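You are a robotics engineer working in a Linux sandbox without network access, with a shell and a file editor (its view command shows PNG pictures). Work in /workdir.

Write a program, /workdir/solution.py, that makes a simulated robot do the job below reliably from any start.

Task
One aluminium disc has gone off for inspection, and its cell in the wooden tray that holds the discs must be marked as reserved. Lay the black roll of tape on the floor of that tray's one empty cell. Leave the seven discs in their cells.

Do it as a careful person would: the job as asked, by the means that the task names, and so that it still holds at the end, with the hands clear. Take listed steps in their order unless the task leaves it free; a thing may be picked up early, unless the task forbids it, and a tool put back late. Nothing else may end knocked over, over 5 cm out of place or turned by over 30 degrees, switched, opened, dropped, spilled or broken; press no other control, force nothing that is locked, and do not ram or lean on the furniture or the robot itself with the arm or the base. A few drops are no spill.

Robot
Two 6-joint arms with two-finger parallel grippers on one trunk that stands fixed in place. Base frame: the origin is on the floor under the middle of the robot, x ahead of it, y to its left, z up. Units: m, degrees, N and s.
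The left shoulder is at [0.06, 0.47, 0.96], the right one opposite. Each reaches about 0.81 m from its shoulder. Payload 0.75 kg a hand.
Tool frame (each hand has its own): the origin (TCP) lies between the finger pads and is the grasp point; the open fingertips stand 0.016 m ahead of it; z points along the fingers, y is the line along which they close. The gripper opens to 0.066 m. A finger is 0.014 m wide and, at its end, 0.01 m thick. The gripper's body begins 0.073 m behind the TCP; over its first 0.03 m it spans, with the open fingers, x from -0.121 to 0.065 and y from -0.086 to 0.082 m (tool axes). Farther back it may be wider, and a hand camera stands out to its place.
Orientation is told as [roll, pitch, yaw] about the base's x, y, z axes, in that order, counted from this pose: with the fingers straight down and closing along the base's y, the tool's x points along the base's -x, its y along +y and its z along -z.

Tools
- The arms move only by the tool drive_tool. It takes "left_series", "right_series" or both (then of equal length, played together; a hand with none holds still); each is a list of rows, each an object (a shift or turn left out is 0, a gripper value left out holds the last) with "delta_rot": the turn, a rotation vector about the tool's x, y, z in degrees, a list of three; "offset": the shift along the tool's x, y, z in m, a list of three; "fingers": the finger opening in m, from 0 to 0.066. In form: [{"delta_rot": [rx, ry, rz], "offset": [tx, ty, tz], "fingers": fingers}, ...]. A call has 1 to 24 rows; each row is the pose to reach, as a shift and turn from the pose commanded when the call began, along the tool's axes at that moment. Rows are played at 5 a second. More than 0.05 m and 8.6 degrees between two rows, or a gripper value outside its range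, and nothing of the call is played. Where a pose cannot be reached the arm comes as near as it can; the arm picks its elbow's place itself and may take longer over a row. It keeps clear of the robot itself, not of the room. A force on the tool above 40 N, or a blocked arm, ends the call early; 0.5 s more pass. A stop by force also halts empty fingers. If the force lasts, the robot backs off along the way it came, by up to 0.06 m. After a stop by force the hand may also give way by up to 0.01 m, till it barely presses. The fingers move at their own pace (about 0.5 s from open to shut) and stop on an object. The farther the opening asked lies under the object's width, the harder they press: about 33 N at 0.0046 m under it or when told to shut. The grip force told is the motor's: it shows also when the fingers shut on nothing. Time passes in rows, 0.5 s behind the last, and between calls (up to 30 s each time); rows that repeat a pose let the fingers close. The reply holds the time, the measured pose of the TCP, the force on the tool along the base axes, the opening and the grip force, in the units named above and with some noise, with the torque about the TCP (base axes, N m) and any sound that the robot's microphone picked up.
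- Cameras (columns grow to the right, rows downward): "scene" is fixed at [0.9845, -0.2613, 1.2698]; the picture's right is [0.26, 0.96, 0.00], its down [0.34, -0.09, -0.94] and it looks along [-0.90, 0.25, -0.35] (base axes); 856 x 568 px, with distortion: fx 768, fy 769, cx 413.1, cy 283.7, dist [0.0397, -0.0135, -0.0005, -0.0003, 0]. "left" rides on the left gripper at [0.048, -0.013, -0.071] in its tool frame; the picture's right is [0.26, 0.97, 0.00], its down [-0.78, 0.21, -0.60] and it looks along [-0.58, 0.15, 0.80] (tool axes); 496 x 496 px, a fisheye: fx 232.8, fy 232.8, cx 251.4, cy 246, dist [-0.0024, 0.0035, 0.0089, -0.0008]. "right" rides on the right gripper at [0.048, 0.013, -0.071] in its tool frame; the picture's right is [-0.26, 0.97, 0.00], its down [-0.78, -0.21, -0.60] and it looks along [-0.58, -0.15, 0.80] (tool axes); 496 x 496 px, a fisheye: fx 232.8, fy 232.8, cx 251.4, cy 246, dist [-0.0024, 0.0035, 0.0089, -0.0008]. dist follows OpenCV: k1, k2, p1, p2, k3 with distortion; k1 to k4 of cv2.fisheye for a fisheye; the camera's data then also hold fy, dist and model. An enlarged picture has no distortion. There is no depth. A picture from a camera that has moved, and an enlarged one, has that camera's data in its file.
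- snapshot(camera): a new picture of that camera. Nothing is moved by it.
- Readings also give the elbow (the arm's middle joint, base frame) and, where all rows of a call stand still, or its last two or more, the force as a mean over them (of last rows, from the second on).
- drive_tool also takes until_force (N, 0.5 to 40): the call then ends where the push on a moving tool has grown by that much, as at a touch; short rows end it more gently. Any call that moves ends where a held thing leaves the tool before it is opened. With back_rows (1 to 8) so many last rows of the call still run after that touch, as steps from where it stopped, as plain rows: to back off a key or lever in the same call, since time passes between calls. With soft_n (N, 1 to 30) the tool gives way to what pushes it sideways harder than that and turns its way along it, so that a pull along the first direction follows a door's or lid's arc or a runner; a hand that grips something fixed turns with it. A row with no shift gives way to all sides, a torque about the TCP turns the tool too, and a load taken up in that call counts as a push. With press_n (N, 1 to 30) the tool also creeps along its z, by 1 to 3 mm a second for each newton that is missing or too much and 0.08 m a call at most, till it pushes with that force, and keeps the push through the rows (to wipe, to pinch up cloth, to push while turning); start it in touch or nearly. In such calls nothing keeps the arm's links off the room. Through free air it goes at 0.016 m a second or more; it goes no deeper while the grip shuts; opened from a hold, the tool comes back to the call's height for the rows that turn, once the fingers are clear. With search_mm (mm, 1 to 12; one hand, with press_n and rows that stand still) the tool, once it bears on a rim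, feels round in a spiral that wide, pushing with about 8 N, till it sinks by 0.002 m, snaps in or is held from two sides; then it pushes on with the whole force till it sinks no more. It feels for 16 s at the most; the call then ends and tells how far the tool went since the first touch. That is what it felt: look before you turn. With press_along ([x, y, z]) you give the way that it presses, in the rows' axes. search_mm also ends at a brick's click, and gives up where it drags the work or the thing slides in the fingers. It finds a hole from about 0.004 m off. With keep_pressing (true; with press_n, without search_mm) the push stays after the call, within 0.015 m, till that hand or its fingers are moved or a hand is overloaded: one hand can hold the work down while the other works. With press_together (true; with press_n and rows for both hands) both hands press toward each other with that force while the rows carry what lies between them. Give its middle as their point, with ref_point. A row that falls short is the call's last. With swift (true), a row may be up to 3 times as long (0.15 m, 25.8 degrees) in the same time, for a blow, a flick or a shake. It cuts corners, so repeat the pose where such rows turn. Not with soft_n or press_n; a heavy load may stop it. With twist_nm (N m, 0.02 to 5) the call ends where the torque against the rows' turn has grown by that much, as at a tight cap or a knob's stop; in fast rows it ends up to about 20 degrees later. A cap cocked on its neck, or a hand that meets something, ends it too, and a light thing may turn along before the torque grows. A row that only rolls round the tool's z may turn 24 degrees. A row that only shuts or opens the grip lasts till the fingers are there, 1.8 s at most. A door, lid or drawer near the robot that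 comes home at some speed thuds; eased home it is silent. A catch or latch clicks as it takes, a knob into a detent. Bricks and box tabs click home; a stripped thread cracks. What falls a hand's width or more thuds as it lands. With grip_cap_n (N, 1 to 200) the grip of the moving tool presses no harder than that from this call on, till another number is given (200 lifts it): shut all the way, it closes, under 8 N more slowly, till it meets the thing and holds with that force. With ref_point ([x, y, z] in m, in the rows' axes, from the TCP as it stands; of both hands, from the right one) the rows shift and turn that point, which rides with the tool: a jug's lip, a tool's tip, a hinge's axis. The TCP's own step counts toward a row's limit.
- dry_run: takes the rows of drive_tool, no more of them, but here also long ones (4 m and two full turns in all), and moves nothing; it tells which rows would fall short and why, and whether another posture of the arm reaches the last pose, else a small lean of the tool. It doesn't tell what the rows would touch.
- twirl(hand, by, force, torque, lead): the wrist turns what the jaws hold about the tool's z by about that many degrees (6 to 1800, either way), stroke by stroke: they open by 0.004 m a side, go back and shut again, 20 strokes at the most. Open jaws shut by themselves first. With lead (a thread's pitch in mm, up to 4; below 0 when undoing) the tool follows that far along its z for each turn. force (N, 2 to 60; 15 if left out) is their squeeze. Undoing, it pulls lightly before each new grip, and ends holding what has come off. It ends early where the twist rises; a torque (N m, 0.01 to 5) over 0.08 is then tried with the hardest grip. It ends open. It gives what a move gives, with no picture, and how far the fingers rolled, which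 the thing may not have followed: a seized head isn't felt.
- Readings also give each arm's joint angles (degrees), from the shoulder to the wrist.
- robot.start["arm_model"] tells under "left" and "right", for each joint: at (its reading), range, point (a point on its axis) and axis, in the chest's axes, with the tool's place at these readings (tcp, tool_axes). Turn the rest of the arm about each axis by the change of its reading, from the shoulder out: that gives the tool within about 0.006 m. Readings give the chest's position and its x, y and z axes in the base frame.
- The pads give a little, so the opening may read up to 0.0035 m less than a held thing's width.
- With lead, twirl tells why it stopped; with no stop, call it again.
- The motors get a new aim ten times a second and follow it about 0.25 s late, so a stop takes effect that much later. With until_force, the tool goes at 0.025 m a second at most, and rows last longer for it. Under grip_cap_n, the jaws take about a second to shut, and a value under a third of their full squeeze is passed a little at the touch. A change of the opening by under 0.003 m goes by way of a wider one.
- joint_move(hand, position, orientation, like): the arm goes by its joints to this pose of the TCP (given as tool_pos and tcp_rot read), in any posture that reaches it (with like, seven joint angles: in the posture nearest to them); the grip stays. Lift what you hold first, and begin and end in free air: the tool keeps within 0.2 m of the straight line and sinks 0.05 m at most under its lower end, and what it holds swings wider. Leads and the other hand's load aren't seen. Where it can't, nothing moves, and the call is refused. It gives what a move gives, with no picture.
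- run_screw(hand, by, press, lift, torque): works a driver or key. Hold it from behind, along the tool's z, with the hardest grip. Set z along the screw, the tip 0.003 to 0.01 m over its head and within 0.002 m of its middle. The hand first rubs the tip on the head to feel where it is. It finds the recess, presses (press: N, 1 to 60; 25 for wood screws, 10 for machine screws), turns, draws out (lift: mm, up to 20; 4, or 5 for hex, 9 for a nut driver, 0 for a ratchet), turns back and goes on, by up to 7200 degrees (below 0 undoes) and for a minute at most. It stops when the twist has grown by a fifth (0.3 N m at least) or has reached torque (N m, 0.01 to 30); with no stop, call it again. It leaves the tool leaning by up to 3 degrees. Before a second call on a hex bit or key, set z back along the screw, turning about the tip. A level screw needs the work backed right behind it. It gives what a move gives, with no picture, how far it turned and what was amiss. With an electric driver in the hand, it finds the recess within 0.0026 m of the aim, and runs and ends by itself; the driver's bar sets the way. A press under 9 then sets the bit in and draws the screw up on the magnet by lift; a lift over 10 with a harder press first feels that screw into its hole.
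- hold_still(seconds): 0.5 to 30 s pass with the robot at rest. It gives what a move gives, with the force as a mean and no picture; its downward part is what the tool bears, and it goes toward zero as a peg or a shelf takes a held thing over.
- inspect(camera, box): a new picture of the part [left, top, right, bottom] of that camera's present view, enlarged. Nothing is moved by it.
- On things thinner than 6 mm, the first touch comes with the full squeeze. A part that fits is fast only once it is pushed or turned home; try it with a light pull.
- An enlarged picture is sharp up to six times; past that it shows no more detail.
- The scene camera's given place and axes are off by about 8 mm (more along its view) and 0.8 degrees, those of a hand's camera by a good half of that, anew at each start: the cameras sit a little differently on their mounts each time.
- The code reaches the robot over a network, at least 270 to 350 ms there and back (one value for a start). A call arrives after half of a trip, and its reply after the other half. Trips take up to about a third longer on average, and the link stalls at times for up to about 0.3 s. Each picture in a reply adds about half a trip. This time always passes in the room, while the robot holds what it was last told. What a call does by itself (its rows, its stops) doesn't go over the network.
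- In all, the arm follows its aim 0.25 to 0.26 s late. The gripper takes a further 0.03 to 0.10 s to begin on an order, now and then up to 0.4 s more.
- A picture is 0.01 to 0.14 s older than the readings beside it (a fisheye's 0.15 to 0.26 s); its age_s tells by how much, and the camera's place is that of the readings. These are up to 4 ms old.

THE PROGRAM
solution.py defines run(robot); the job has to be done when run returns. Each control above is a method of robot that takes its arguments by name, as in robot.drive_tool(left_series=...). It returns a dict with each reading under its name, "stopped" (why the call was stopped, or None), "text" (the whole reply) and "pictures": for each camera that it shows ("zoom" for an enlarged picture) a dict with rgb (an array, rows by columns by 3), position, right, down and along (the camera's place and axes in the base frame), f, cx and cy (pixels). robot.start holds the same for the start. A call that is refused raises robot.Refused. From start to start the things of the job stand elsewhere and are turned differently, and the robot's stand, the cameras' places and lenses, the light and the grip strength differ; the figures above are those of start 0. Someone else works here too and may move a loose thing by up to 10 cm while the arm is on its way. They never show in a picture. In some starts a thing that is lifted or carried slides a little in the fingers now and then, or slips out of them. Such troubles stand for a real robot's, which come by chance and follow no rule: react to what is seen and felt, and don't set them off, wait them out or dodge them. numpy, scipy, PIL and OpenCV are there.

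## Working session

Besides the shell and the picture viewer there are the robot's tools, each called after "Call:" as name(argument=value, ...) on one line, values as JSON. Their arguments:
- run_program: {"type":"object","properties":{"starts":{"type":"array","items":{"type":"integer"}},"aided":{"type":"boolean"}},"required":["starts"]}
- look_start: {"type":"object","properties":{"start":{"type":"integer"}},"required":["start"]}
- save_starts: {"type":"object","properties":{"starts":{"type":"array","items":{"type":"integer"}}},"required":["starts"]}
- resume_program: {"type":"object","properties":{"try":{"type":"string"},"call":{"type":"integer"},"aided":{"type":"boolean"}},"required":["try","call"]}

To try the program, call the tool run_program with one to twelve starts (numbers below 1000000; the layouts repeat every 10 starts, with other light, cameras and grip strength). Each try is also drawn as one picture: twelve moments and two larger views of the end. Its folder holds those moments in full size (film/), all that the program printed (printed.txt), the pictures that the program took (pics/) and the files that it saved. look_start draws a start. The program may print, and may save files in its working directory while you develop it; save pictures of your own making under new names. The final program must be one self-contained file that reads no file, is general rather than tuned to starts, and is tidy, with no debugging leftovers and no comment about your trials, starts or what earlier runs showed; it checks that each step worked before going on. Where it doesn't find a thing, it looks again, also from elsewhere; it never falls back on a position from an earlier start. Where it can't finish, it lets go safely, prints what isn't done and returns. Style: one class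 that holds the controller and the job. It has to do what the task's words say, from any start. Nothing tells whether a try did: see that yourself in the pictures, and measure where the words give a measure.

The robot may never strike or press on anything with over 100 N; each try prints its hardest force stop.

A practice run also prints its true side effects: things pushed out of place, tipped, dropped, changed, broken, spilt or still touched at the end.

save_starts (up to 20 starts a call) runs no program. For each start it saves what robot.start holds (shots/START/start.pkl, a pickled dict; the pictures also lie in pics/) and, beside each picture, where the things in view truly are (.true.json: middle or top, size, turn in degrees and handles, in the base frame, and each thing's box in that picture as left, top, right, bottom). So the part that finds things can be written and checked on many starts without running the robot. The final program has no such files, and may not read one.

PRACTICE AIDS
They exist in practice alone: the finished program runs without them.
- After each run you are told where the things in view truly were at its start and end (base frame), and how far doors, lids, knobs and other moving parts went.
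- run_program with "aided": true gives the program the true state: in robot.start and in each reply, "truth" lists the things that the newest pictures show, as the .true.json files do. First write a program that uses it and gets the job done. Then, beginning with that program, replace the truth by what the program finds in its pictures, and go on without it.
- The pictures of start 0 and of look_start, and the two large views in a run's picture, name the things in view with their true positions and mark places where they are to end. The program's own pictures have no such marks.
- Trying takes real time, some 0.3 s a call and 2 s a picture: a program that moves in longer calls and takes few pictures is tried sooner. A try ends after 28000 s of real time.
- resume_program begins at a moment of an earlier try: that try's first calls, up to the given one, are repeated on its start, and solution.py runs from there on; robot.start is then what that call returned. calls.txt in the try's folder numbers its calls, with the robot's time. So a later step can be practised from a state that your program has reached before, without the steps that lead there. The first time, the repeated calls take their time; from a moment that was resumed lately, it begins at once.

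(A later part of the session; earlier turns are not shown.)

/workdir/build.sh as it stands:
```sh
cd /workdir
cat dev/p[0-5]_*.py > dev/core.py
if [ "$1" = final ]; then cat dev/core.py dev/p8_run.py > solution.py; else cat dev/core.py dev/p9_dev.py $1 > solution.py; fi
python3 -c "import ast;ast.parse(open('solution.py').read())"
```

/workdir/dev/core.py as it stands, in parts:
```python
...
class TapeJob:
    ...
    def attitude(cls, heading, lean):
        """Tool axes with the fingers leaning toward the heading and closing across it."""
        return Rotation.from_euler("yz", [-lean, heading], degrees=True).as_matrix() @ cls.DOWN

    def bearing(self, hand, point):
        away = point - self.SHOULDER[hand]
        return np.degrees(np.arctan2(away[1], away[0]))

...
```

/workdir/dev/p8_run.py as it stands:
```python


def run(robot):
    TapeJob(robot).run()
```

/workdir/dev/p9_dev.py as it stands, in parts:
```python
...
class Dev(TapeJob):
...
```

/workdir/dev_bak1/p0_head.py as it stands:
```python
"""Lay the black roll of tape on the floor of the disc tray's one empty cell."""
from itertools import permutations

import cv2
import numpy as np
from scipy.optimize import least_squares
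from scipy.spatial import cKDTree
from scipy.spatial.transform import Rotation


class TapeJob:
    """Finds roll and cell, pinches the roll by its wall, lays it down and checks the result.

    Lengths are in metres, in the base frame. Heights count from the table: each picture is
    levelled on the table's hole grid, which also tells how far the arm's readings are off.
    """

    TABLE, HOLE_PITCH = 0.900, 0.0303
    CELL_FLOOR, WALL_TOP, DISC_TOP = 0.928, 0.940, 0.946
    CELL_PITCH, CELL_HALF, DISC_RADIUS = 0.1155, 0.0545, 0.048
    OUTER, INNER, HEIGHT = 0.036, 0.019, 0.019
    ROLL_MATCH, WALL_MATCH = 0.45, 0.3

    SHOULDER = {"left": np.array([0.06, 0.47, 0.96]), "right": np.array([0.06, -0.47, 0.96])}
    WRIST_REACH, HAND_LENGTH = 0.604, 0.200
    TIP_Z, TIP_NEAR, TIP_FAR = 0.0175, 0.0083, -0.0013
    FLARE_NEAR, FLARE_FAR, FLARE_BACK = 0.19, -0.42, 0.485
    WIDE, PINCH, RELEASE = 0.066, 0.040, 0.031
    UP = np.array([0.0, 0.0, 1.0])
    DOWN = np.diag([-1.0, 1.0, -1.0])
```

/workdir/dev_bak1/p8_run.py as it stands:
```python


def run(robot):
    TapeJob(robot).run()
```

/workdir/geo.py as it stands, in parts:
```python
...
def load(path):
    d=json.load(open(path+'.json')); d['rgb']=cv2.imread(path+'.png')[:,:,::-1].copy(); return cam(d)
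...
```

View /workdir/m1.png

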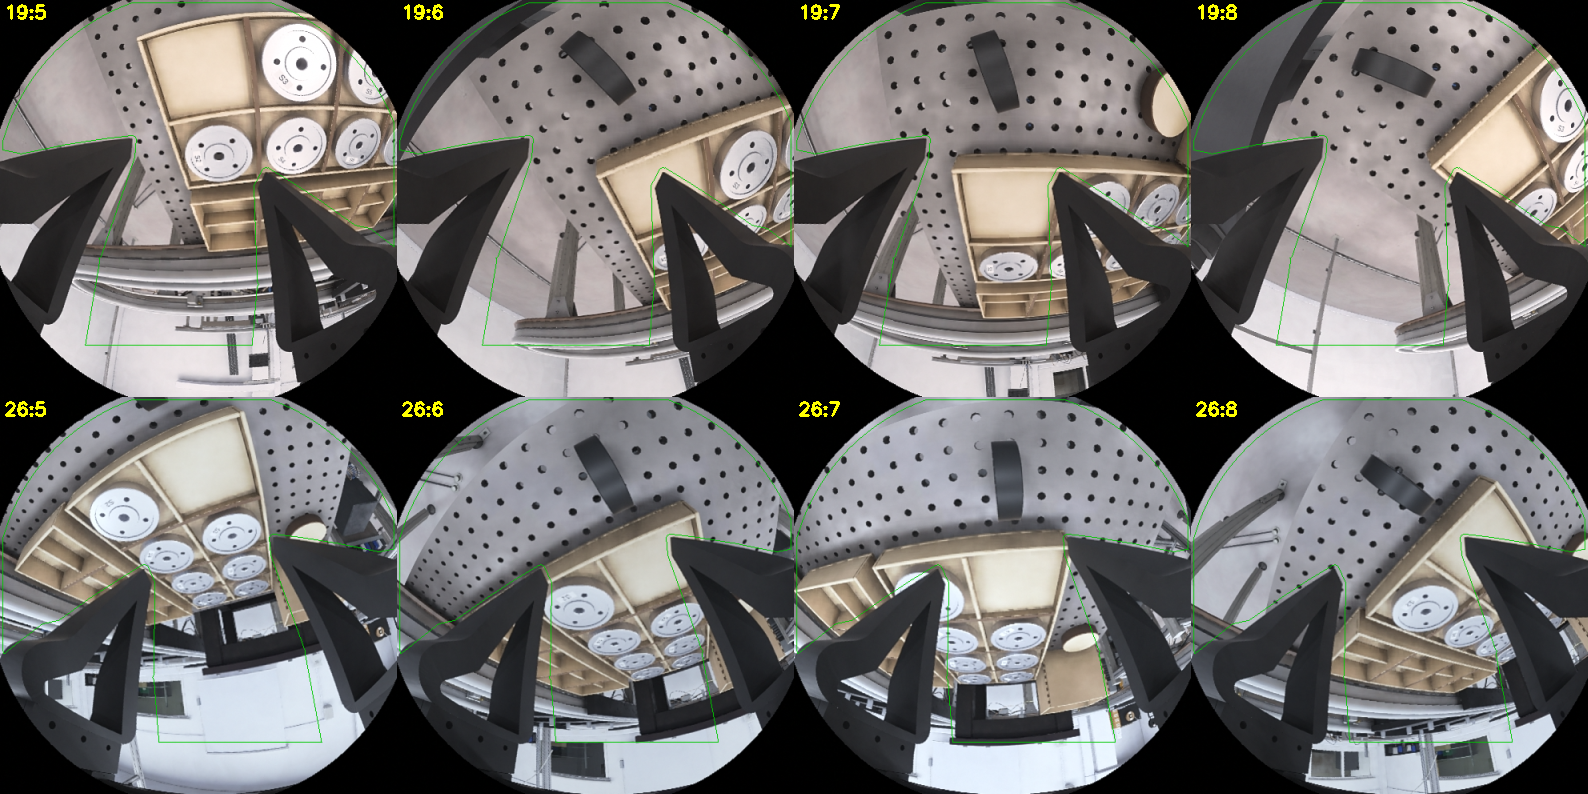

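```bash
cd /workdir && python3 - <<'EOF'
import pickle
s=pickle.load(open('shots/12/start.pkl','rb'))
print([k for k in s])
for j in s['arm_model']['right']['joints'] if 'joints' in s['arm_model']['right'] else s['arm_model']['right']: print(j)
print(s['right_joint angles'], s['left_joint angles'])
EOF
awk '/^DROP/{f=1} f' runs/013_start12/log.txt | grep "^  drive" | head -24 | cut -c1-330; grep "limit" runs/013_start12/log.txt | cut -c120-400 | sort | uniq -c;  grep "stopped" runs/013_start12/log.txt | cut -c1-330 | head -20
```

```text
['stopped', 'text', 'time_s', 'left_tool_pos', 'left_tcp_rot', 'left_contact_force', 'left_wrist_torque', 'left_grip_width', 'left_finger_force', 'left_joint angles', 'left_elbow', 'right_tool_pos', 'right_tcp_rot', 'right_contact_force', 'right_wrist_torque', 'right_grip_width', 'right_finger_force', 'right_joint angles', 'right_elbow', 'chest position', 'chest axes', 'pictures', 'arm_model']
at
range
point
axis
slides
tcp
tool_axes
[49.1, 0.7, 0.0, 72.3, 0.1, 107.5, 49.0] [60.7, 20.0, 0.0, 56.6, 0.0, 104.1, 60.6]
  drive #38 r 68.8 by [ 0.  0. 11.] err [ 0.1  0.5 -0. ] 0.2 F [1.6, 0.0, -10.0] w 0.0193 mg 133 
  drive #39 r 70.6 by [-1. -1.  0.] err [-4.3 -1.5 20.6] 2.3 F [-8.5, -16.9, -8.0] w 0.0193 mg 106 
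  drive #40 r 72.3 by [-1. -1.  0.] err [0.9 0.2 1.3] 0.2 F [-9.8, -17.7, -8.5] w 0.0193 mg 77 
  drive #41 r 73.9 by [-1. -1.  0.] err [ 0.7  0.  -0.4] 0.3 F [-12.4, -19.0, -9.3] w 0.0193 mg 54 
  drive #42 r 75.7 by [-1. -1.  0.] err [-0.3  0.3  0.5] 0.2 F [-15.3, -19.0, -12.4] w 0.0193 mg 34 
  drive #43 r 77.4 by [-1. -1.  0.] err [ 1.1  0.7 -0.2] 0.1 F [-19.5, -22.4, -13.6] w 0.0193 mg 18 
  drive #44 r 79.1 by [-2. -1.  0.] err [ 0.7 -0.4  0. ] 0.2 F [-20.6, -22.2, -13.4] w 0.019 mg 7 
  drive #45 r 80.8 by [-3. -2.  0.] err [ 0.1  0.9 -0.9] 0.2 F [1.7, 2.5, 1.9] w 0.019 mg 3 
  drive #46 r 82.5 by [-1. -1.  0.] err [ 0.2 -0.4  1.8] 0.3 F [3.7, 2.7, 5.0] w 0.019 mg 4 
  drive #47 r 84.8 by [  3.   5. -28.] err [ 1.1 -0.4 -3.7] 0.8 F [10.4, 8.8, 5.4] w 0.019 mg 10 
  drive #48 r 86.8 by [  0.   0. -20.] err [ 0.4  1.1 -7.7] 0.9 F [19.0, 15.7, 3.7] w 0.019 mg 16 
  drive #49 r 88.6 by [  0.   0. -13.] err [-0.2 -0.4 -2.8] 0.2 F [21.1, 17.0, 3.9] w 0.019 mg 21 
  drive #50 r 90.0 by [ 0.  0. -9.] err [0.4 0.8 2.7] 0.2 F [16.8, 15.5, 3.0] w 0.019 mg 22 
  drive #51 r 91.5 by [ 0.  0. -8.] err [0.  0.3 1.4] 0.2 F [16.9, 12.5, 2.6] w 0.019 mg 24 
  drive #52 r 93.0 by [ 0.  0. -6.] err [-0.2 -0.5 -0.1] 0.1 F [16.0, 14.3, 2.4] w 0.019 mg 26 
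  drive #53 r 94.4 by [ 0.  0. -5.] err [-0.4  0.1  0.8] 0.1 F [8.2, 6.6, 0.4] w 0.019 mg 27 
  drive #54 r 95.9 by [ 0.  0. -5.] err [-0.5 -0.4 -0.3] 0.1 F [15.5, 13.4, 2.3] w 0.019 mg 29 
  drive #55 r 97.4 by [ 0.  0. -5.] err [0.2 0.6 2.1] 0.4 F [13.1, 11.5, 3.1] w 0.019 mg 30 
  drive #56 r 98.9 by [ 0.  0. -5.] err [0.2 0.  1.6] 0.2 F [11.4, 10.5, 2.9] w 0.019 mg 31 
  drive #57 r 100.1 by [ 0.  0. -3.] err [-0.3 -0.2  0.8] 0.1 F [12.1, 9.9, 4.8] w 0.019 mg 31 
  drive #60 r 105.9 by [ 30. -18.   5.] err [-1.5  1.2  5.1] 0.6 F [-24.9, -18.1, -3.8] w 0.031 mg 20 
  drive #61 r 107.6 by [ 0.  0. 46.] err [ 0.9 -0.4 -0.9] 0.2 F [-25.5, -20.0, -6.7] w 0.031 mg 8 
  drive #63 r 111.4 by [ 0.  0. 22.] err [-2.1 -2.8 -2.2] 0.1 F [-20.2, -15.2, -6.5] w 0.0658 mg 5 
  drive #64 r 112.6 by [  94. -111.   90.] err [-86.8 102.4 -79.5] 85.3 F [-6.8, -4.0, 0.5] w 0.0658 mg -1 
      1 (right hand): the force on the tool passed its limit at 40 N (the readings are from after the stop) (hand on the other arm); the commanded pose is now the measured one
      2 left hand): the force on the tool passed its limit at 40 N (the readings are from after the stop) (hand on the other arm); the commanded pose is now the measured one
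      1 n row 2 (left hand): the force on the tool passed its limit at 40 N (the readings are from after the stop) (hand on the other arm); the commanded pose is now the measured one
      1 ow 2 (right hand): the force on the tool passed its limit at 40 N (the readings are from after the stop) (hand on the other arm); the commanded pose is now the measured one
      1 right hand): the force on the tool passed its limit at 40 N (the readings are from after the stop) (hand on the other arm); the commanded pose is now the measured one
  drive #78 r 136.6 by [-68. -52. -83.] err [100.1  72.6  46.8] 29.4 F [-11.3, -8.8, -14.3] w 0.0658 mg 0 stopped in row 6 (right hand): the arm was blocked; the commanded pose is now the measured one
  drive #147 l 243.1 by [-93. 384. 146.] err [  89.  -377.7 -146. ] 33.4 F [-10.3, 16.4, -5.6] w 0.0658 mg 43 stopped in row 2 (left hand): the force on the tool passed its limit at 40 N (the readings are from after the stop) (hand on the other arm); the commanded pose is now the measured one
  drive #178 r 280.8 by [-105.   60.  -25.] err [105.8 -60.9  23.5] 7.1 F [-9.5, -9.6, -8.7] w 0.0658 mg 0 stopped in row 2 (right hand): the force on the tool passed its limit at 40 N (the readings are from after the stop) (hand on the other arm); the commanded pose is now the measured one
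  drive #241 r 369.2 by [ 6.  6. 32.] err [ -7.4  -6.  -39.1] 4.1 F [-5.6, -6.7, -7.9] w 0.0401 mg -1 stopped in row 2 (right hand): the force on the tool passed its limit at 40 N (the readings are from after the stop) (hand on the other arm); the commanded pose is now the measured one
  drive #301 r 451.2 by [ 8.  6. 31.] err [ -8.6  -7.  -33.4] 3.4 F [-3.2, -3.2, -4.2] w 0.0399 mg 0 stopped in row 3 (right hand): the force on the tool passed its limit at 40 N (the readings are from after the stop) (hand on the other arm); the commanded pose is now the measured one
  drive #338 l 510.3 by [-25. -20.   6.] err [24.5 21.  -3.1] 5.2 F [-6.3, 6.9, -4.7] w 0.0658 mg 41 stopped in row 3 (left hand): the force on the tool passed its limit at 40 N (the readings are from after the stop) (hand on the other arm); the commanded pose is now the measured one
  drive #343 l 520.2 by [  0. -14.  -0.] err [13.8 13.6 -5. ] 35.9 F [1.7, 0.1, -1.1] w 0.0658 mg 39 stopped in row 7 (left hand): the arm was blocked (hand on the other arm); the commanded pose is now the measured one
  drive #360 l 547.4 by [ 19.   1. -31.] err [-8.2 -4.4 19.3] 3.6 F [-2.2, 5.4, -4.8] w 0.0658 mg 41 stopped in row 3 (left hand): the force on the tool passed its limit at 40 N (the readings are from after the stop) (hand on the other arm); the commanded pose is now the measured one
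```

View /workdir/runs/013_start12/film.png

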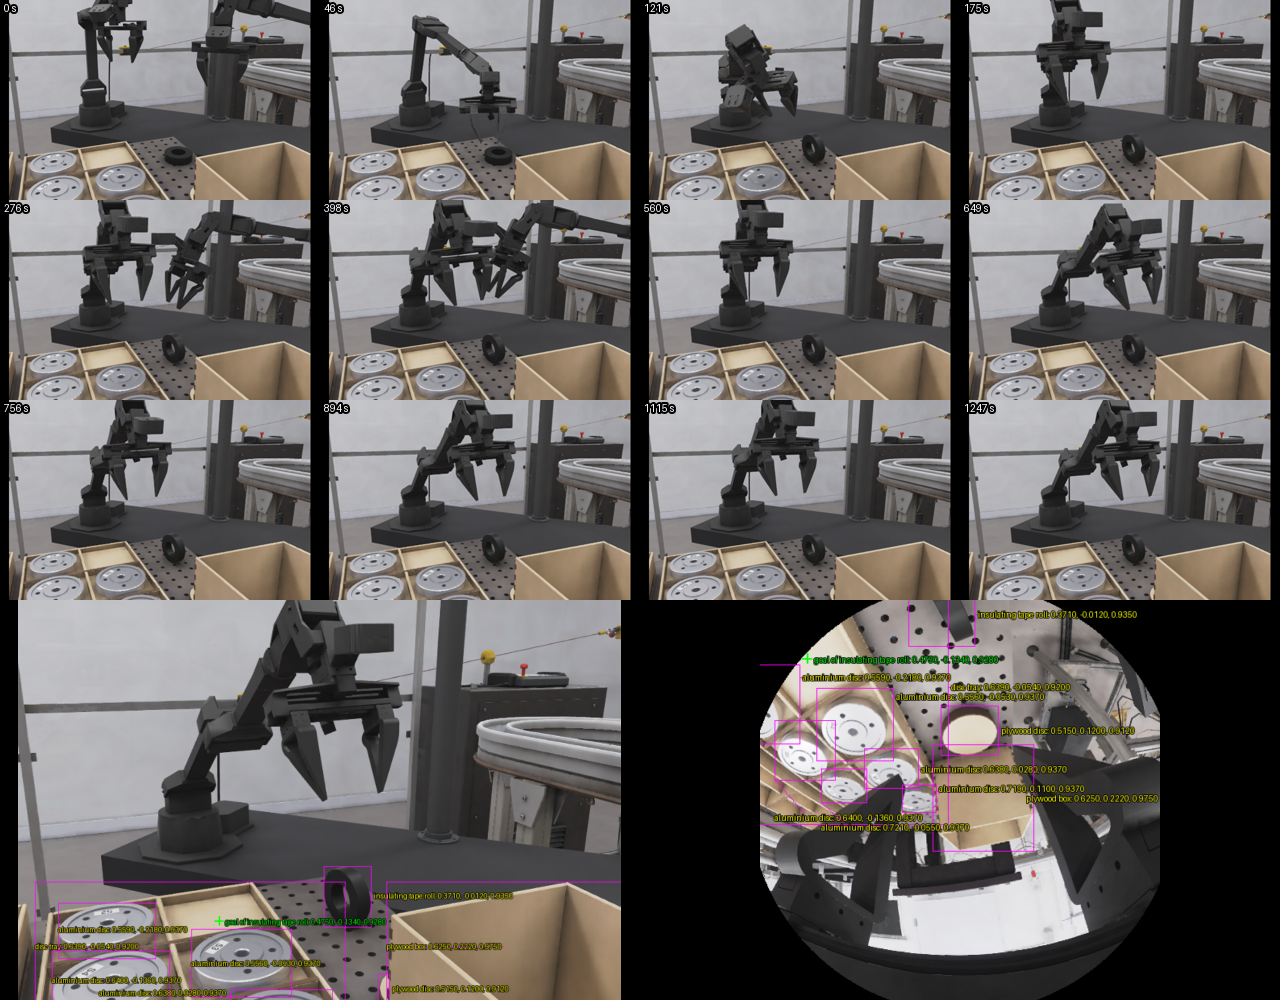

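```bash
cd /workdir && python3 - <<'EOF'
import pickle,numpy as np
s=pickle.load(open('shots/12/start.pkl','rb'))
for k,v in s['arm_model']['right'].items(): print(k,v)
EOF
awk '/^DROP/{f=1} f' runs/013_start12/log.txt | grep "^  drive" | sed -n 24,36p | cut -c1-150; grep -n "" runs/013_start12/calls.txt | sed -n 62,67p
cat > dev/x_stuck.py <<'EOF'

def run(robot):
    J = Dev(robot); hand = 'right'
    print(robot.start['right_joint angles'], robot.start['right_elbow'], robot.start['right_tool_pos'], robot.start['right_tcp_rot'])
    rest = np.array([0.28, -0.37, 1.2]); R = J.attitude(J.bearing(hand, rest), 0)
    rpy = Rotation.from_matrix(R @ J.DOWN).as_euler('xyz', degrees=True)
    for kw in (dict(position=rest.tolist(), orientation=rpy.tolist(), like=[20, 0, 0, 80, 0, 100, 0]),):
        try:
            s = robot.joint_move(hand=hand, **kw); print(s['text'][:900]); print(s['right_joint angles'], s['right_elbow'])
        except robot.Refused as e: print('REFUSED', e)
EOF
sh build.sh dev/x_stuck.py
```

```text
at [49.13, 0.72, 0.0, 72.3, 0.12, 107.46, 49.05]
range [[-175.0, 175.0], [-104.0, 70.0], [0.0, 0.0], [2.0, 178.0], [-175.0, 175.0], [-105.0, 126.0], [-175.0, 175.0]]
point [[0.06, -0.47, -0.048], [0.06, -0.47, 0.0], [0.06, -0.47, 0.0], [0.1014, -0.4221, 0.2992], [0.2266, -0.2775, 0.3577], [0.2891, -0.2052, 0.3869], [0.2884, -0.2057, 0.2821]]
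axis [[0.0, 0.0, 1.0], [-0.7562, 0.6543, 0.0], [0.0, 0.0, 0.0], [-0.7562, 0.6543, 0.0], [0.6258, 0.7232, 0.2921], [-0.7566, 0.6539, 0.0019], [-0.0069, -0.005, -1.0]]
slides [False, False, False, False, False, False, False]
tcp [0.2878, -0.2062, 0.1871]
tool_axes [[-1.0, -0.0013, 0.0061], [-0.0013, 1.0, -0.005], [-0.0061, -0.005, -1.0]]
  drive #64 r 112.6 by [  94. -111.   90.] err [-86.8 102.4 -79.5] 85.3 F [-6.8, -4.0, 0.5] w 0.0658 mg -1 
  drive #65 r 113.9 by [  87. -102.   79.] err [-82.5  94.2 -76.8] 80.7 F [-5.7, -3.0, 1.0] w 0.0658 mg -2 
  drive #66 r 114.9 by [ 82. -94.  77.] err [-79.8  90.1 -76.2] 77.9 F [-2.1, -1.6, 2.1] w 0.0658 mg -2 
  drive #68 r 117.5 by [ 88. -90.  70.] err [-85.   83.9 -69.1] 90.5 F [0.3, 2.0, 3.2] w 0.0658 mg -2 
  drive #69 r 118.7 by [ 85. -84.  69.] err [-80.1  78.8 -73. ] 85.7 F [-1.0, 0.3, -4.3] w 0.0658 mg -2 
  drive #70 r 120.0 by [ 80. -79.  73.] err [-74.8  71.  -74.3] 78.9 F [3.4, 2.6, -2.3] w 0.0658 mg -2 
  drive #72 r 124.7 by [ 60. -68.  76.] err [-9.8 -3.2  0.3] 16.7 F [2.6, 1.1, -7.3] w 0.0658 mg 0 
  drive #73 r 126.5 by [10.  3. -0.] err [-10.2  -3.5   0.9] 16.6 F [1.6, 0.0, -8.1] w 0.0658 mg 0 
  drive #74 r 128.3 by [10.  4. -1.] err [-10.3  -3.1   1.9] 16.5 F [1.4, -0.6, -7.5] w 0.0658 mg 0 
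  drive #76 r 132.0 by [18.  0. -1.] err [-23.1 -17.3  44.4] 12.8 F [-7.9, -4.8, -15.8] w 0.0658 mg 0 
  drive #77 r 133.9 by [ 23.  17. -44.] err [67.8 51.5 83.4] 24.6 F [-2.0, -0.8, 4.0] w 0.0658 mg 1 
  drive #78 r 136.6 by [-68. -52. -83.] err [100.1  72.6  46.8] 29.4 F [-11.3, -8.8, -14.3] w 0.0658 mg 0 stopped in row 6 (right hand): the arm was b
  drive #81 r 140.6 by [-202.   83. -107.] err [197.1 -80.  101.8] 29.4 F [6.4, 3.3, 0.4] w 0.0658 mg 0 
62:62 109.9 s drive_tool
63:63 111.4 s drive_tool
64:64 112.6 s drive_tool
65:65 113.9 s drive_tool
66:66 114.9 s drive_tool
67:67 115.3 s snapshot
```

Call:
resume_program(try="runs/013_start12", call=79, aided=true)

```text
start 12: the program crashed; ended at 134 s after 0 calls; force stops 0; side effects: none; picture: runs/014_start12/film.png
truly, at the start (base frame, m): insulating tape roll middle [0.355, -0.003, 0.909], turned -44.0 degrees; disc tray cell 1 top [0.475, -0.134, 0.928], turned -45.0 degrees; plywood disc middle [0.515, 0.12, 0.912], turned -45.0 degrees; aluminium disc middle [0.559, -0.218, 0.937], turned -45.0 degrees; aluminium disc middle [0.556, -0.053, 0.937], turned -5.0 degrees; aluminium disc middle [0.638, 0.028, 0.937], turned 35.0 degrees; plywood box middle [0.625, 0.222, 0.975], turned -45.0 degrees; aluminium disc middle [0.64, -0.136, 0.937], turned -5.0 degrees; disc tray middle [0.639, -0.054, 0.92], turned -45.0 degrees
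truly, at the end (base frame, m): insulating tape roll middle [0.37, -0.012, 0.935], turned -123.0 degrees; disc tray cell 1 top [0.475, -0.134, 0.928], turned -45.0 degrees; aluminium disc middle [0.556, -0.053, 0.937], turned -5.0 degrees; aluminium disc middle [0.64, -0.136, 0.937], turned -5.0 degrees; disc tray middle [0.639, -0.054, 0.92], turned -45.0 degrees; aluminium disc middle [0.638, 0.028, 0.937], turned 35.0 degrees; aluminium disc middle [0.559, -0.218, 0.937], turned -45.0 degrees; aluminium disc middle [0.721, -0.055, 0.937], turned 35.0 degrees; plywood disc middle [0.515, 0.12, 0.912], turned -45.0 degrees; aluminium disc middle [0.719, 0.11, 0.937], turned 75.0 degrees; aluminium disc middle [0.803, 0.026, 0.937], turned 75.0 degrees; narrow sorting tray middle [0.802, -0.216, 0.927], turned -45.0 degrees; plywood box middle [0.625, 0.222, 0.975], turned -45.0 degrees
Traceback (most recent call last):
  File "solution.py", line 1089, in run
    J = Dev(robot); hand = 'right'
  File "solution.py", line 1016, in __init__
    super().__init__(R())
    ~~~~~~~~~~~~~~~~^^^^^
  File "solution.py", line 794, in __init__
    view, (p, R) = self.make_view(robot.start["pictures"][hand]), self.reading(hand)
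                                  ~~~~~~~~~~~~~~~~~~~~~~~^^^^^^
KeyError: 'left'
```

```bash
cd /workdir; ls; cat build.sh; wc -l dev/p*.py; cat dev/p0_head.py dev/p1_cam.py
```

```text
base.py
build.sh
dev
dev_bak1
fing.py
geo.py
m1.png
m2.png
m3.png
mont.py
o1
o2
pics
runs
shots
solution.py
start0
t.png
cd /workdir
cat dev/p[0-5]_*.py > dev/core.py
if [ "$1" = final ]; then cat dev/core.py dev/p8_run.py > solution.py; else cat dev/core.py dev/p9_dev.py $1 > solution.py; fi
python3 -c "import ast;ast.parse(open('solution.py').read())"
   34 dev/p0_head.py
  135 dev/p1_cam.py
  215 dev/p2_find.py
  255 dev/p3_hand.py
  147 dev/p4_plan.py
  212 dev/p5_job.py
    4 dev/p8_run.py
   88 dev/p9_dev.py
 1090 total
"""Lay the black roll of tape on the floor of the disc tray's one empty cell."""
from contextlib import suppress
from itertools import permutations

import cv2
import numpy as np
from scipy.optimize import least_squares
from scipy.spatial import cKDTree
from scipy.spatial.transform import Rotation


class TapeJob:
    """Finds roll and cell, pinches the roll by its wall, lays it down and checks the result.

    Lengths are in metres, in the base frame. Heights count from the table: each picture is
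    levelled on the table's hole grid, which also tells how far the arm's readings are off.
    """

    TABLE, HOLE_PITCH = 0.900, 0.0303
    CELL_FLOOR, WALL_TOP, DISC_TOP = 0.928, 0.940, 0.946
    CELL_PITCH, CELL_HALF, DISC_RADIUS = 0.1155, 0.0545, 0.048
    OUTER, INNER, HEIGHT = 0.036, 0.019, 0.019
    CARRY, HOVER = 0.968, 0.956
    SEARCH_MATCH, TRACK_MATCH = 0.69, 0.48
    GLARE = np.log(255)

    SHOULDER = {"left": np.array([0.06, 0.47, 0.96]), "right": np.array([0.06, -0.47, 0.96])}
    WRIST_REACH, HAND_LENGTH = 0.604, 0.200
    TIP_Z, TIP_NEAR, TIP_FAR = 0.0175, 0.0083, -0.0013
    FLARE_NEAR, FLARE_FAR, FLARE_BACK = 0.19, -0.42, 0.485
    WIDE, PINCH, RELEASE = 0.066, 0.040, 0.031
    UP = np.array([0.0, 0.0, 1.0])
    DOWN = np.diag([-1.0, 1.0, -1.0])

    # ------------------------------------------------------------------ geometry

    @staticmethod
    def turn(vector):
        return Rotation.from_rotvec(vector).as_matrix()

    @classmethod
    def align(cls, start, end):
        """The smallest rotation that takes one unit vector to another."""
        axis = np.cross(start, end)
        sine = np.linalg.norm(axis)
        return cls.turn(axis / (sine + 1e-12) * np.arctan2(sine, np.dot(start, end)))

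    @staticmethod
    def grid(*axes):
        return np.stack(np.meshgrid(*axes, indexing="ij"), -1).reshape(-1, len(axes))

    @staticmethod
    def climb(score, start, spread, rounds=8, samples=120):
        """Maximises a score that rates many candidates at once; returns the best and its score."""
        random = np.random.default_rng(0)
        best, spread = np.array(start, float), np.array(spread, float)
        for _ in range(rounds):
            tries = best + random.normal(size=(samples, len(best))) * spread
            tries[0] = best
            scores = score(tries)
            best, spread = tries[scores.argmax()], spread * 0.7
        return best, scores.max()

    # ------------------------------------------------------------------ pictures

    @staticmethod
    def project(view, points):
        x, y, z = np.moveaxis((points - view["p"]) @ view["R"], -1, 0)
        k = view["dist"]
        if view["model"] == "fisheye":
            off_axis = np.hypot(x, y) + 1e-12
            angle = np.minimum(np.arctan2(off_axis, z), 1.5)
            a2 = angle * angle
            scale = angle * (1 + a2 * (k[0] + a2 * (k[1] + a2 * (k[2] + a2 * k[3])))) / off_axis
            a, b = x * scale, y * scale
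        else:
            x, y = x / np.maximum(z, 1e-3), y / np.maximum(z, 1e-3)
            r2 = np.minimum(x * x + y * y, 1.5)
            scale = 1 + r2 * (k[0] + r2 * (k[1] + r2 * k[4]))
            a = x * scale + 2 * k[2] * x * y + k[3] * (r2 + 2 * x * x)
            b = y * scale + 2 * k[3] * x * y + k[2] * (r2 + 2 * y * y)
        return np.stack([view["cx"] + view["f"] * a, view["cy"] + view["fy"] * b], -1)

    @staticmethod
    def sample(image, pixels):
        flat = pixels.reshape(-1, 2).astype(np.float32)
        padded = np.resize(flat, (len(flat) // 1024 + 1, 1024, 2))
        values = cv2.remap(image, padded, None, cv2.INTER_LINEAR, borderValue=0)
        return values.ravel()[:len(flat)].reshape(pixels.shape[:-1])

    def contrast(self, view, points, outward, reach, layer="light"):
        """The step in a picture layer across edge points, and whether these are in sight."""
        pixels = self.project(view, points)
        across = self.project(view, points + 0.001 * outward) - pixels
        across *= reach / (np.linalg.norm(across, axis=-1, keepdims=True) + 1e-9)
        step = self.sample(view[layer], pixels + across) - self.sample(view[layer], pixels - across)
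        return step, self.sample(view["clear"], pixels)

    def top_view(self, view, layer, around, half, height, step):
        """A layer as seen from straight above on a level plane, and the plane's points."""
        ticks = np.arange(-half, half + step / 2, step)
        points = self.grid(around[0] + ticks, around[1] + ticks, [height])
        points = points.reshape(len(ticks), len(ticks), 3)
        pixels = self.project(view, points)
        return self.sample(view[layer], pixels), self.sample(view["clear"], pixels), points

    def make_view(self, picture):
        """Camera pose and the layers that the finders use: light (log), yellow and clear."""
        rgb = cv2.GaussianBlur(picture["rgb"].astype(np.float32), (0, 0), 0.6)
        axes = np.array([picture["right"], picture["down"], picture["along"]]).T
        view = dict(picture, p=np.array(picture["position"], float), levelled=False,
                    R=Rotation.from_matrix(axes).as_matrix(), light=np.log(rgb.mean(2) + 8))
        rows, columns = np.indices(rgb.shape[:2])
        clear = np.zeros(rgb.shape[:2], np.float32)
        clear[3:-3, 3:-3] = 1
        if view["model"] == "fisheye":
            clear[np.hypot(columns - view["cx"], rows - view["cy"]) > 1.11 * view["f"]] = 0
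        yellow = (rgb[..., 1] - rgb[..., 2]) / (rgb[..., 1] + rgb[..., 2] + 20)
        lit = (clear > 0) & (view["light"] >= np.median(view["light"][clear > 0]))
        view.update(clear=clear, yellow=yellow - np.percentile(yellow[lit], 25))
        return view

    def table_holes(self, view, around):
        light, clear, points = self.top_view(view, "light", around, 0.27, self.TABLE, 0.001)
        kernel = cv2.getStructuringElement(cv2.MORPH_ELLIPSE, (17, 17))
        ground = cv2.morphologyEx(cv2.GaussianBlur(light, (0, 0), 1), cv2.MORPH_CLOSE, kernel)
        dark = (ground - light > 0.33) & (clear > 0.9)
        _, _, stats, middles = cv2.connectedComponentsWithStats(dark.astype(np.uint8))
        wide, high, area = stats[:, 2], stats[:, 3], stats[:, 4]
        round_ = (np.maximum(wide, high) < 1.6 * np.minimum(wide, high)) & (area > 0.6 * wide * high)
        middles = middles[round_ & (area > 20) & (area < 130)]
        return points[0, 0] + 0.001 * np.c_[middles[:, ::-1], np.zeros(len(middles))]

    def fit_hole_grid(self, view, around):
        """The turn that levels the camera, its height over the table and the grid's direction."""
        holes = self.table_holes(view, around)
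        if len(holes) < 12:
            return None
        rays = holes - view["p"]
        gaps, near = cKDTree(holes).query(holes, 5)
        links = holes[near[:, 1:]] - holes[:, None]
        regular = np.abs(gaps[:, 1:] / self.HOLE_PITCH - 1) < 0.25
        cross = (np.exp(4j * np.arctan2(links[..., 1], links[..., 0])) * regular).sum(1)

        def indices(q, seed):
            tilted = rays @ self.turn([q[0], q[1], 0]).T
            flat = tilted[:, :2] * (-q[2] / tilted[:, 2:])
            flat = (flat - flat[seed]) @ self.turn([0, 0, q[3]])[:2, :2]
            return flat / self.HOLE_PITCH * [1 + q[6], 1 - q[6]] - q[4:6]

        best = None
        for seed in np.argsort(3 * np.linalg.norm(rays[:, :2], axis=1) - np.abs(cross))[:3]:
            if regular[seed].sum() < 2:
                continue
            height = -rays[seed, 2] * self.HOLE_PITCH / gaps[seed, 1:][regular[seed]].mean()
            q = np.array([0, 0, height, np.angle(cross[seed]) / 4, 0, 0, 0])
            for radius, slack in ((1.6, .25), (2.5, .2), (4, .2), (7, .15), (20, .12), (20, .06)):
                whole = np.round(indices(q, seed))
                miss = np.linalg.norm(indices(q, seed) - whole, axis=1)
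                used = (np.linalg.norm(whole, axis=1) < radius) & (miss < slack)
                q = least_squares(
                    lambda q: np.r_[(indices(q, seed) - whole)[used].ravel(), 0.1 * q[:2], q[6]],
                    q, loss="soft_l1", f_scale=0.02, max_nfev=20).x
            spread = np.linalg.eigvalsh(np.cov(whole[used].T))[0] if used.sum() >= 12 else 0
            if spread > 0.6 and np.hypot(*q[:2]) < 0.2 and (best is None or used.sum() > best["count"]):
                best = dict(count=used.sum(), tilt=self.turn([q[0], q[1], 0]), height=q[2],
                            direction=q[3], rays=rays[used])
        return best
```

```bash
cd /workdir; cat dev/p2_find.py
```

```text
    # ------------------------------------------------------------------ finding the cell

    def ring_means(self, view, layer, around, half, height, step, rings):
        """Means of a layer over rings (inner, outer radius) around each point of a level plane."""
        values, clear, points = self.top_view(view, layer, around, half, height, step)
        means = []
        for inner, outer in rings:
            ticks = np.arange(-int(outer / step), int(outer / step) + 1) * step
            radius = np.hypot(*np.meshgrid(ticks, ticks))
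            kernel = ((radius >= inner) & (radius <= outer)).astype(np.float32)
            seen, total = (cv2.filter2D(image, -1, kernel / kernel.sum(),
                                        borderType=cv2.BORDER_CONSTANT)
                           for image in (clear, values * clear))
            means.append(np.where(seen > 0.4, total / np.maximum(seen, 0.4), np.nan))
        return points, means

    def find_discs(self, view, around, half):
        """Middles of the aluminium discs: grey rounds with a dark bore and wood all round."""
        plane = (around, half, self.DISC_TOP, 0.002)
        points, (face, frame) = self.ring_means(view, "yellow", *plane, [(0, .044), (.051, .063)])
        _, (bore, boss) = self.ring_means(view, "light", *plane, [(0, .006), (.010, .017)])
        likely = (frame - face > 0.02) & (boss - bore > 0.15)
        rank = np.where(likely, (frame - face) / 0.03 + (boss - bore) / 0.4, 0).astype(np.float32)
        angles = np.linspace(0, 2 * np.pi, 32, endpoint=False)
        out = np.c_[np.cos(angles), np.sin(angles), 0 * angles]

        def edges(tries):
            middles = np.c_[tries, np.full(len(tries), self.DISC_TOP)][:, None]
            rim, seen_rim = self.contrast(view, middles + out * self.DISC_RADIUS, out, 2, "yellow")
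            hole, seen_hole = self.contrast(view, middles + out * 0.0075, out, 1.5)
            return (np.tanh(rim / 0.06) * seen_rim + np.tanh(hole / 0.5) * seen_hole).mean(1)

        discs = []
        for middle in points[likely & (rank == cv2.dilate(rank, np.ones((31, 31))))]:
            pixels = self.project(view, middle + out[:, None] * np.arange(.01, .071, .003)[:, None])
            yellow, seen = self.sample(view["yellow"], pixels), self.sample(view["clear"], pixels)
            whole = seen.min(1) > 0.9
            if whole.sum() >= 14:
                step = yellow[whole, 13:].max(1) - yellow[whole, :11].max(1)
                if (step > 0.02).mean() > 0.75:
                    discs.append(self.climb(edges, middle[:2], [0.002] * 2, 5, 40)[0])
        return np.reshape(discs, (-1, 2))

    def find_cell(self, view, around, half):
        """The wooden, disc-less corner of a square of cells whose diagonal holds two discs.

        Glare can bleach the wood; white counts as wood where no disc's dark bore is amid it.
        """
        discs = self.find_discs(view, around, half)
        patch = self.grid(*[np.linspace(-0.044, 0.044, 12)] * 2, [0.0])
        patch = patch[np.linalg.norm(patch, axis=1) < 0.045]
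        central = np.linalg.norm(patch, axis=1) < 0.007

        def colours(middle, height):
            pixels = self.project(view, np.r_[middle[:2], height] + patch)
            clear, yellow, light = (self.sample(view[layer], pixels)
                                    for layer in ("clear", "yellow", "light"))
            return np.where(clear > 0.9, yellow, np.nan), light > self.GLARE

        cells = []
        for first, second in permutations(discs, 2):
            diagonal = second - first
            middle = (first + second + [-diagonal[1], diagonal[0]]) / 2
            if (abs(np.linalg.norm(diagonal) / self.CELL_PITCH / np.sqrt(2) - 1) > 0.15
                    or np.linalg.norm(discs - middle, axis=1).min() < 0.06):
                continue
            cell = self.fit_tray(discs, middle, np.arctan2(*diagonal[::-1]) + np.pi / 4)
            grey = np.mean([np.nanmedian(colours(disc, self.DISC_TOP)[0]) for disc in (first, second)])
            yellow, white = colours(cell["p"], self.WALL_TOP)
            seen = np.isfinite(yellow)
            wood = (yellow > grey + 0.013) | (seen & white & white[central].all())
            if seen.mean() > 0.5 and wood.sum() > 0.3 * seen.sum():
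                cells.append(dict(cell, score=wood.sum() / seen.sum()))
        return max(cells, key=lambda cell: cell["score"], default=None)

    def fit_tray(self, discs, middle, yaw):
        """The cell's pose from the grid on which the discs lie, and the discs' grid places."""
        steps = (discs - middle) @ self.turn([0, 0, yaw])[:2, :2] / self.CELL_PITCH
        places = np.round(steps)
        on_grid = np.linalg.norm(steps - places, axis=1) < 0.25
        near = on_grid & (np.abs(places).max(1) <= 1)
        model, seen = places[near] @ [1, 1j] * self.CELL_PITCH, discs[near] @ [1, 1j]
        yaw = np.angle(np.vdot(model - model.mean(), seen - seen.mean()))
        middle = seen.mean() - model.mean() * np.exp(1j * yaw)
        return dict(p=np.array([middle.real, middle.imag, self.CELL_FLOOR]), yaw=yaw,
                    places=places[on_grid])

    # ------------------------------------------------------------------ finding the roll

    def roll_score(self, view, middles, normals, reach, count=48):
        """How well rolls in these poses match the picture's edges, from 0 to 1.

        In a view marked as glossy, the roll's upper face may outshine what lies behind it.
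        """
        normals = normals * np.sign(((view["p"] - middles) * normals).sum(-1, keepdims=True))
        first = np.cross(normals, [0.61, 0.79, 0.05])
        first /= np.linalg.norm(first, axis=-1, keepdims=True)
        angles = np.linspace(0, 2 * np.pi, count, endpoint=False)[:, None]
        out = first[:, None] * np.cos(angles) + np.cross(normals, first)[:, None] * np.sin(angles)
        rise = normals[:, None] * self.HEIGHT
        top = middles[:, None] + rise / 2
        rim = top + out * (self.OUTER - 0.0003)
        facing = ((view["p"] - rim) * out).sum(-1) > 0
        outline, seen_outline = self.contrast(view, rim - rise * facing[..., None], out, reach)
        if view.get("glossy"):
            outline = np.where(facing, outline, np.abs(outline))
        shoulder, seen_shoulder = self.contrast(view, rim, out, reach)
        bore, seen_bore = self.contrast(view, top + out * self.INNER, out, reach)
        seen_shoulder = 0.5 * seen_shoulder * facing
        total = (np.tanh(outline / 0.5) * seen_outline
                 + np.tanh(np.abs(shoulder) / 0.3) * seen_shoulder
                 + 0.5 * np.tanh(np.abs(bore) / 0.3) * seen_bore).sum(-1)
        weight = (seen_outline + seen_shoulder + 0.5 * seen_bore).sum(-1)
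        return total / np.maximum(weight, 0.8 * count)

    def fit_roll(self, view, middle, normal, level=False):
        """Refines a roll's pose; a level one keeps its height and axis."""
        across = self.align(self.UP, normal)[:, :2].T
        free = np.array([1, 1, 0, 0, 0] if level else [1, 1, 1, 40, 40])

        def axes(tries):
            normals = normal + tries[:, 3:] @ across
            return normals / np.linalg.norm(normals, axis=1, keepdims=True)

        best = np.r_[middle, 0, 0]
        wide = max(4, 0.0035 * view["f"] / np.linalg.norm(middle - view["p"]))
        for reach, spread, rounds in ((wide, 0.004, 4), (wide / 2, 0.002, 4), (1.5, 0.001, 6)):
            best, score = self.climb(lambda t: self.roll_score(view, t[:, :3], axes(t), reach),
                                     best, spread * free, rounds, 40 if level else 100)
        return dict(p=best[:3], n=axes(best[None])[0], score=score, level=level)

    def settle(self, view, roll):
        """Takes a roll as lying flat on the table or the cell's floor if that fits as well."""
        ray = (roll["p"] - view["p"]) / (roll["p"] - view["p"])[2]
        fits = [dict(roll, n=roll["n"] * np.sign(roll["n"][2] or 1), score=roll["score"] - 0.05)]
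        for base in (self.TABLE, self.CELL_FLOOR):
            rise = base + self.HEIGHT / 2 - roll["p"][2]
            if abs(rise) < 0.016:
                flat = self.fit_roll(view, roll["p"] + ray * rise, self.UP, True)
                if base == self.TABLE or self.cell_offset(flat) < self.CELL_HALF - self.OUTER + 0.003:
                    fits.append(flat)
        return max(fits, key=lambda fit: fit["score"])

    def cell_offset(self, roll):
        """How far a roll is from the cell's middle, toward the nearest wall."""
        return np.abs((roll["p"] - self.cell["p"]) @ self.turn([0, 0, self.cell["yaw"]])[:, :2]).max()

    def find_roll(self, view, around, half):
        """The roll in any pose on the table or the tray, or None."""
        points, (blob, ground) = self.ring_means(
            view, "light", around, half, self.TABLE + self.HEIGHT / 2, 0.004, [(0, .034), (.046, .066)])
        darkness = np.nan_to_num(ground - blob).astype(np.float32)
        peaks = (darkness > 0.1) & (darkness == cv2.dilate(darkness, np.ones((11, 11))))
        normals = np.array([self.UP] + [self.attitude(heading, lean)[:, 2] for lean in (22, 48, 75)
                                        for heading in range(0, 360, 45)])
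        offsets = self.grid(*[np.arange(-0.015, 0.016, 0.005)] * 2, [0.0])
        guesses = []
        for peak in points[peaks][np.argsort(-darkness[peaks])][:12]:
            ray = (peak - view["p"]) / (peak - view["p"])[2]
            flat = np.concatenate([peak + ray * rise + offsets for rise in (0, 0.028, 0.046)])
            middles = np.r_[flat, np.tile(peak + ray * 0.028 + offsets, (len(normals), 1))]
            axes = np.r_[np.tile(self.UP, (len(flat), 1)), np.repeat(normals, len(offsets), 0)]
            scores = self.roll_score(view, middles, axes, 4, 16).reshape(-1, len(offsets))
            for group in np.argsort(-scores.max(1))[:4]:
                index = group * len(offsets) + scores[group].argmax()
                guesses.append((scores[group].max(), middles[index], axes[index]))
        guesses.sort(key=lambda guess: -guess[0])
        fits = [self.fit_roll(view, middle, axis) for _, middle, axis in guesses[:7]]
        best = max((fit for fit in fits if -0.005 < fit["p"][2] - self.TABLE < 0.1),
                   key=lambda fit: self.evidence(view, fit), default=None)
        return self.settle(view, best) if best and self.evidence(view, best) > self.SEARCH_MATCH else None

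    def fit_hold(self, view, held):
        """The roll's pose in the tool frame; it may have slid along the pads or turned on them."""
        view = dict(view, glossy=True)
        wall = np.sign(held["p"][1]) * 0.026

        def axes(tries):
            lean, skew = tries[:, 3], tries[:, 4]
            return np.c_[-np.sin(lean), skew, -np.cos(lean)] / np.hypot(1, skew)[:, None]

        def score(tries, reach):
            strain = ((tries[:, 1] - wall) / 0.01) ** 2 + (tries[:, 4] / 0.3) ** 2
            return self.roll_score(view, tries[:, :3], axes(tries), reach) - strain

        before = np.array([held["p"][0], wall, held["p"][2], self.lean_of(held), 0])
        slides = before + self.grid(np.arange(-0.016, 0.017, 0.004), [0], np.arange(-0.008, 0.021, 0.004),
                                    np.radians(np.arange(-40, 41, 8)), [0])
        fits = []
        for best in [before, *slides[np.argsort(-score(slides, 8))[:4]]]:
            for reach, spread, rounds in ((4, 0.0025, 4), (1.5, 0.001, 6)):
                best, value = self.climb(lambda tries: score(tries, reach), best,
                                         spread * np.array([1, 0.4, 1, 30, 15]), rounds, 100)
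            fits.append(dict(p=best[:3], n=axes(best[None])[0], score=value))
        return max(fits, key=lambda fit: fit["score"])

    @staticmethod
    def lean_of(held):
        """The angle by which the fingers lean when a roll, held so, is level."""
        return np.arctan2(-held["n"][0], -held["n"][2])

    def evidence(self, view, roll):
        """A fit's edge score, raised where its face is dark and lowered where it isn't plain."""
        face = roll["n"] * np.sign((view["p"] - roll["p"]) @ roll["n"]) * self.HEIGHT / 2
        pixels = self.project(view, self.circle(roll, (self.OUTER + self.INNER) / 2) + face)
        light = self.sample(view["light"], pixels)[self.sample(view["clear"], pixels) > 0.9]
        if len(light) < 6:
            return 0
        darkness = np.percentile(view["light"][view["clear"] > 0], 75) - np.median(light)
        return roll["score"] + 0.25 * min(darkness, 0.8) - 1.5 * max(light.std() - 0.1, 0)

    def circle(self, roll, radius):
        angles = np.linspace(0, 2 * np.pi, 24, endpoint=False)
        out = np.c_[np.cos(angles), np.sin(angles), 0 * angles]
        return roll["p"] + radius * out @ self.align(self.UP, roll["n"]).T
```

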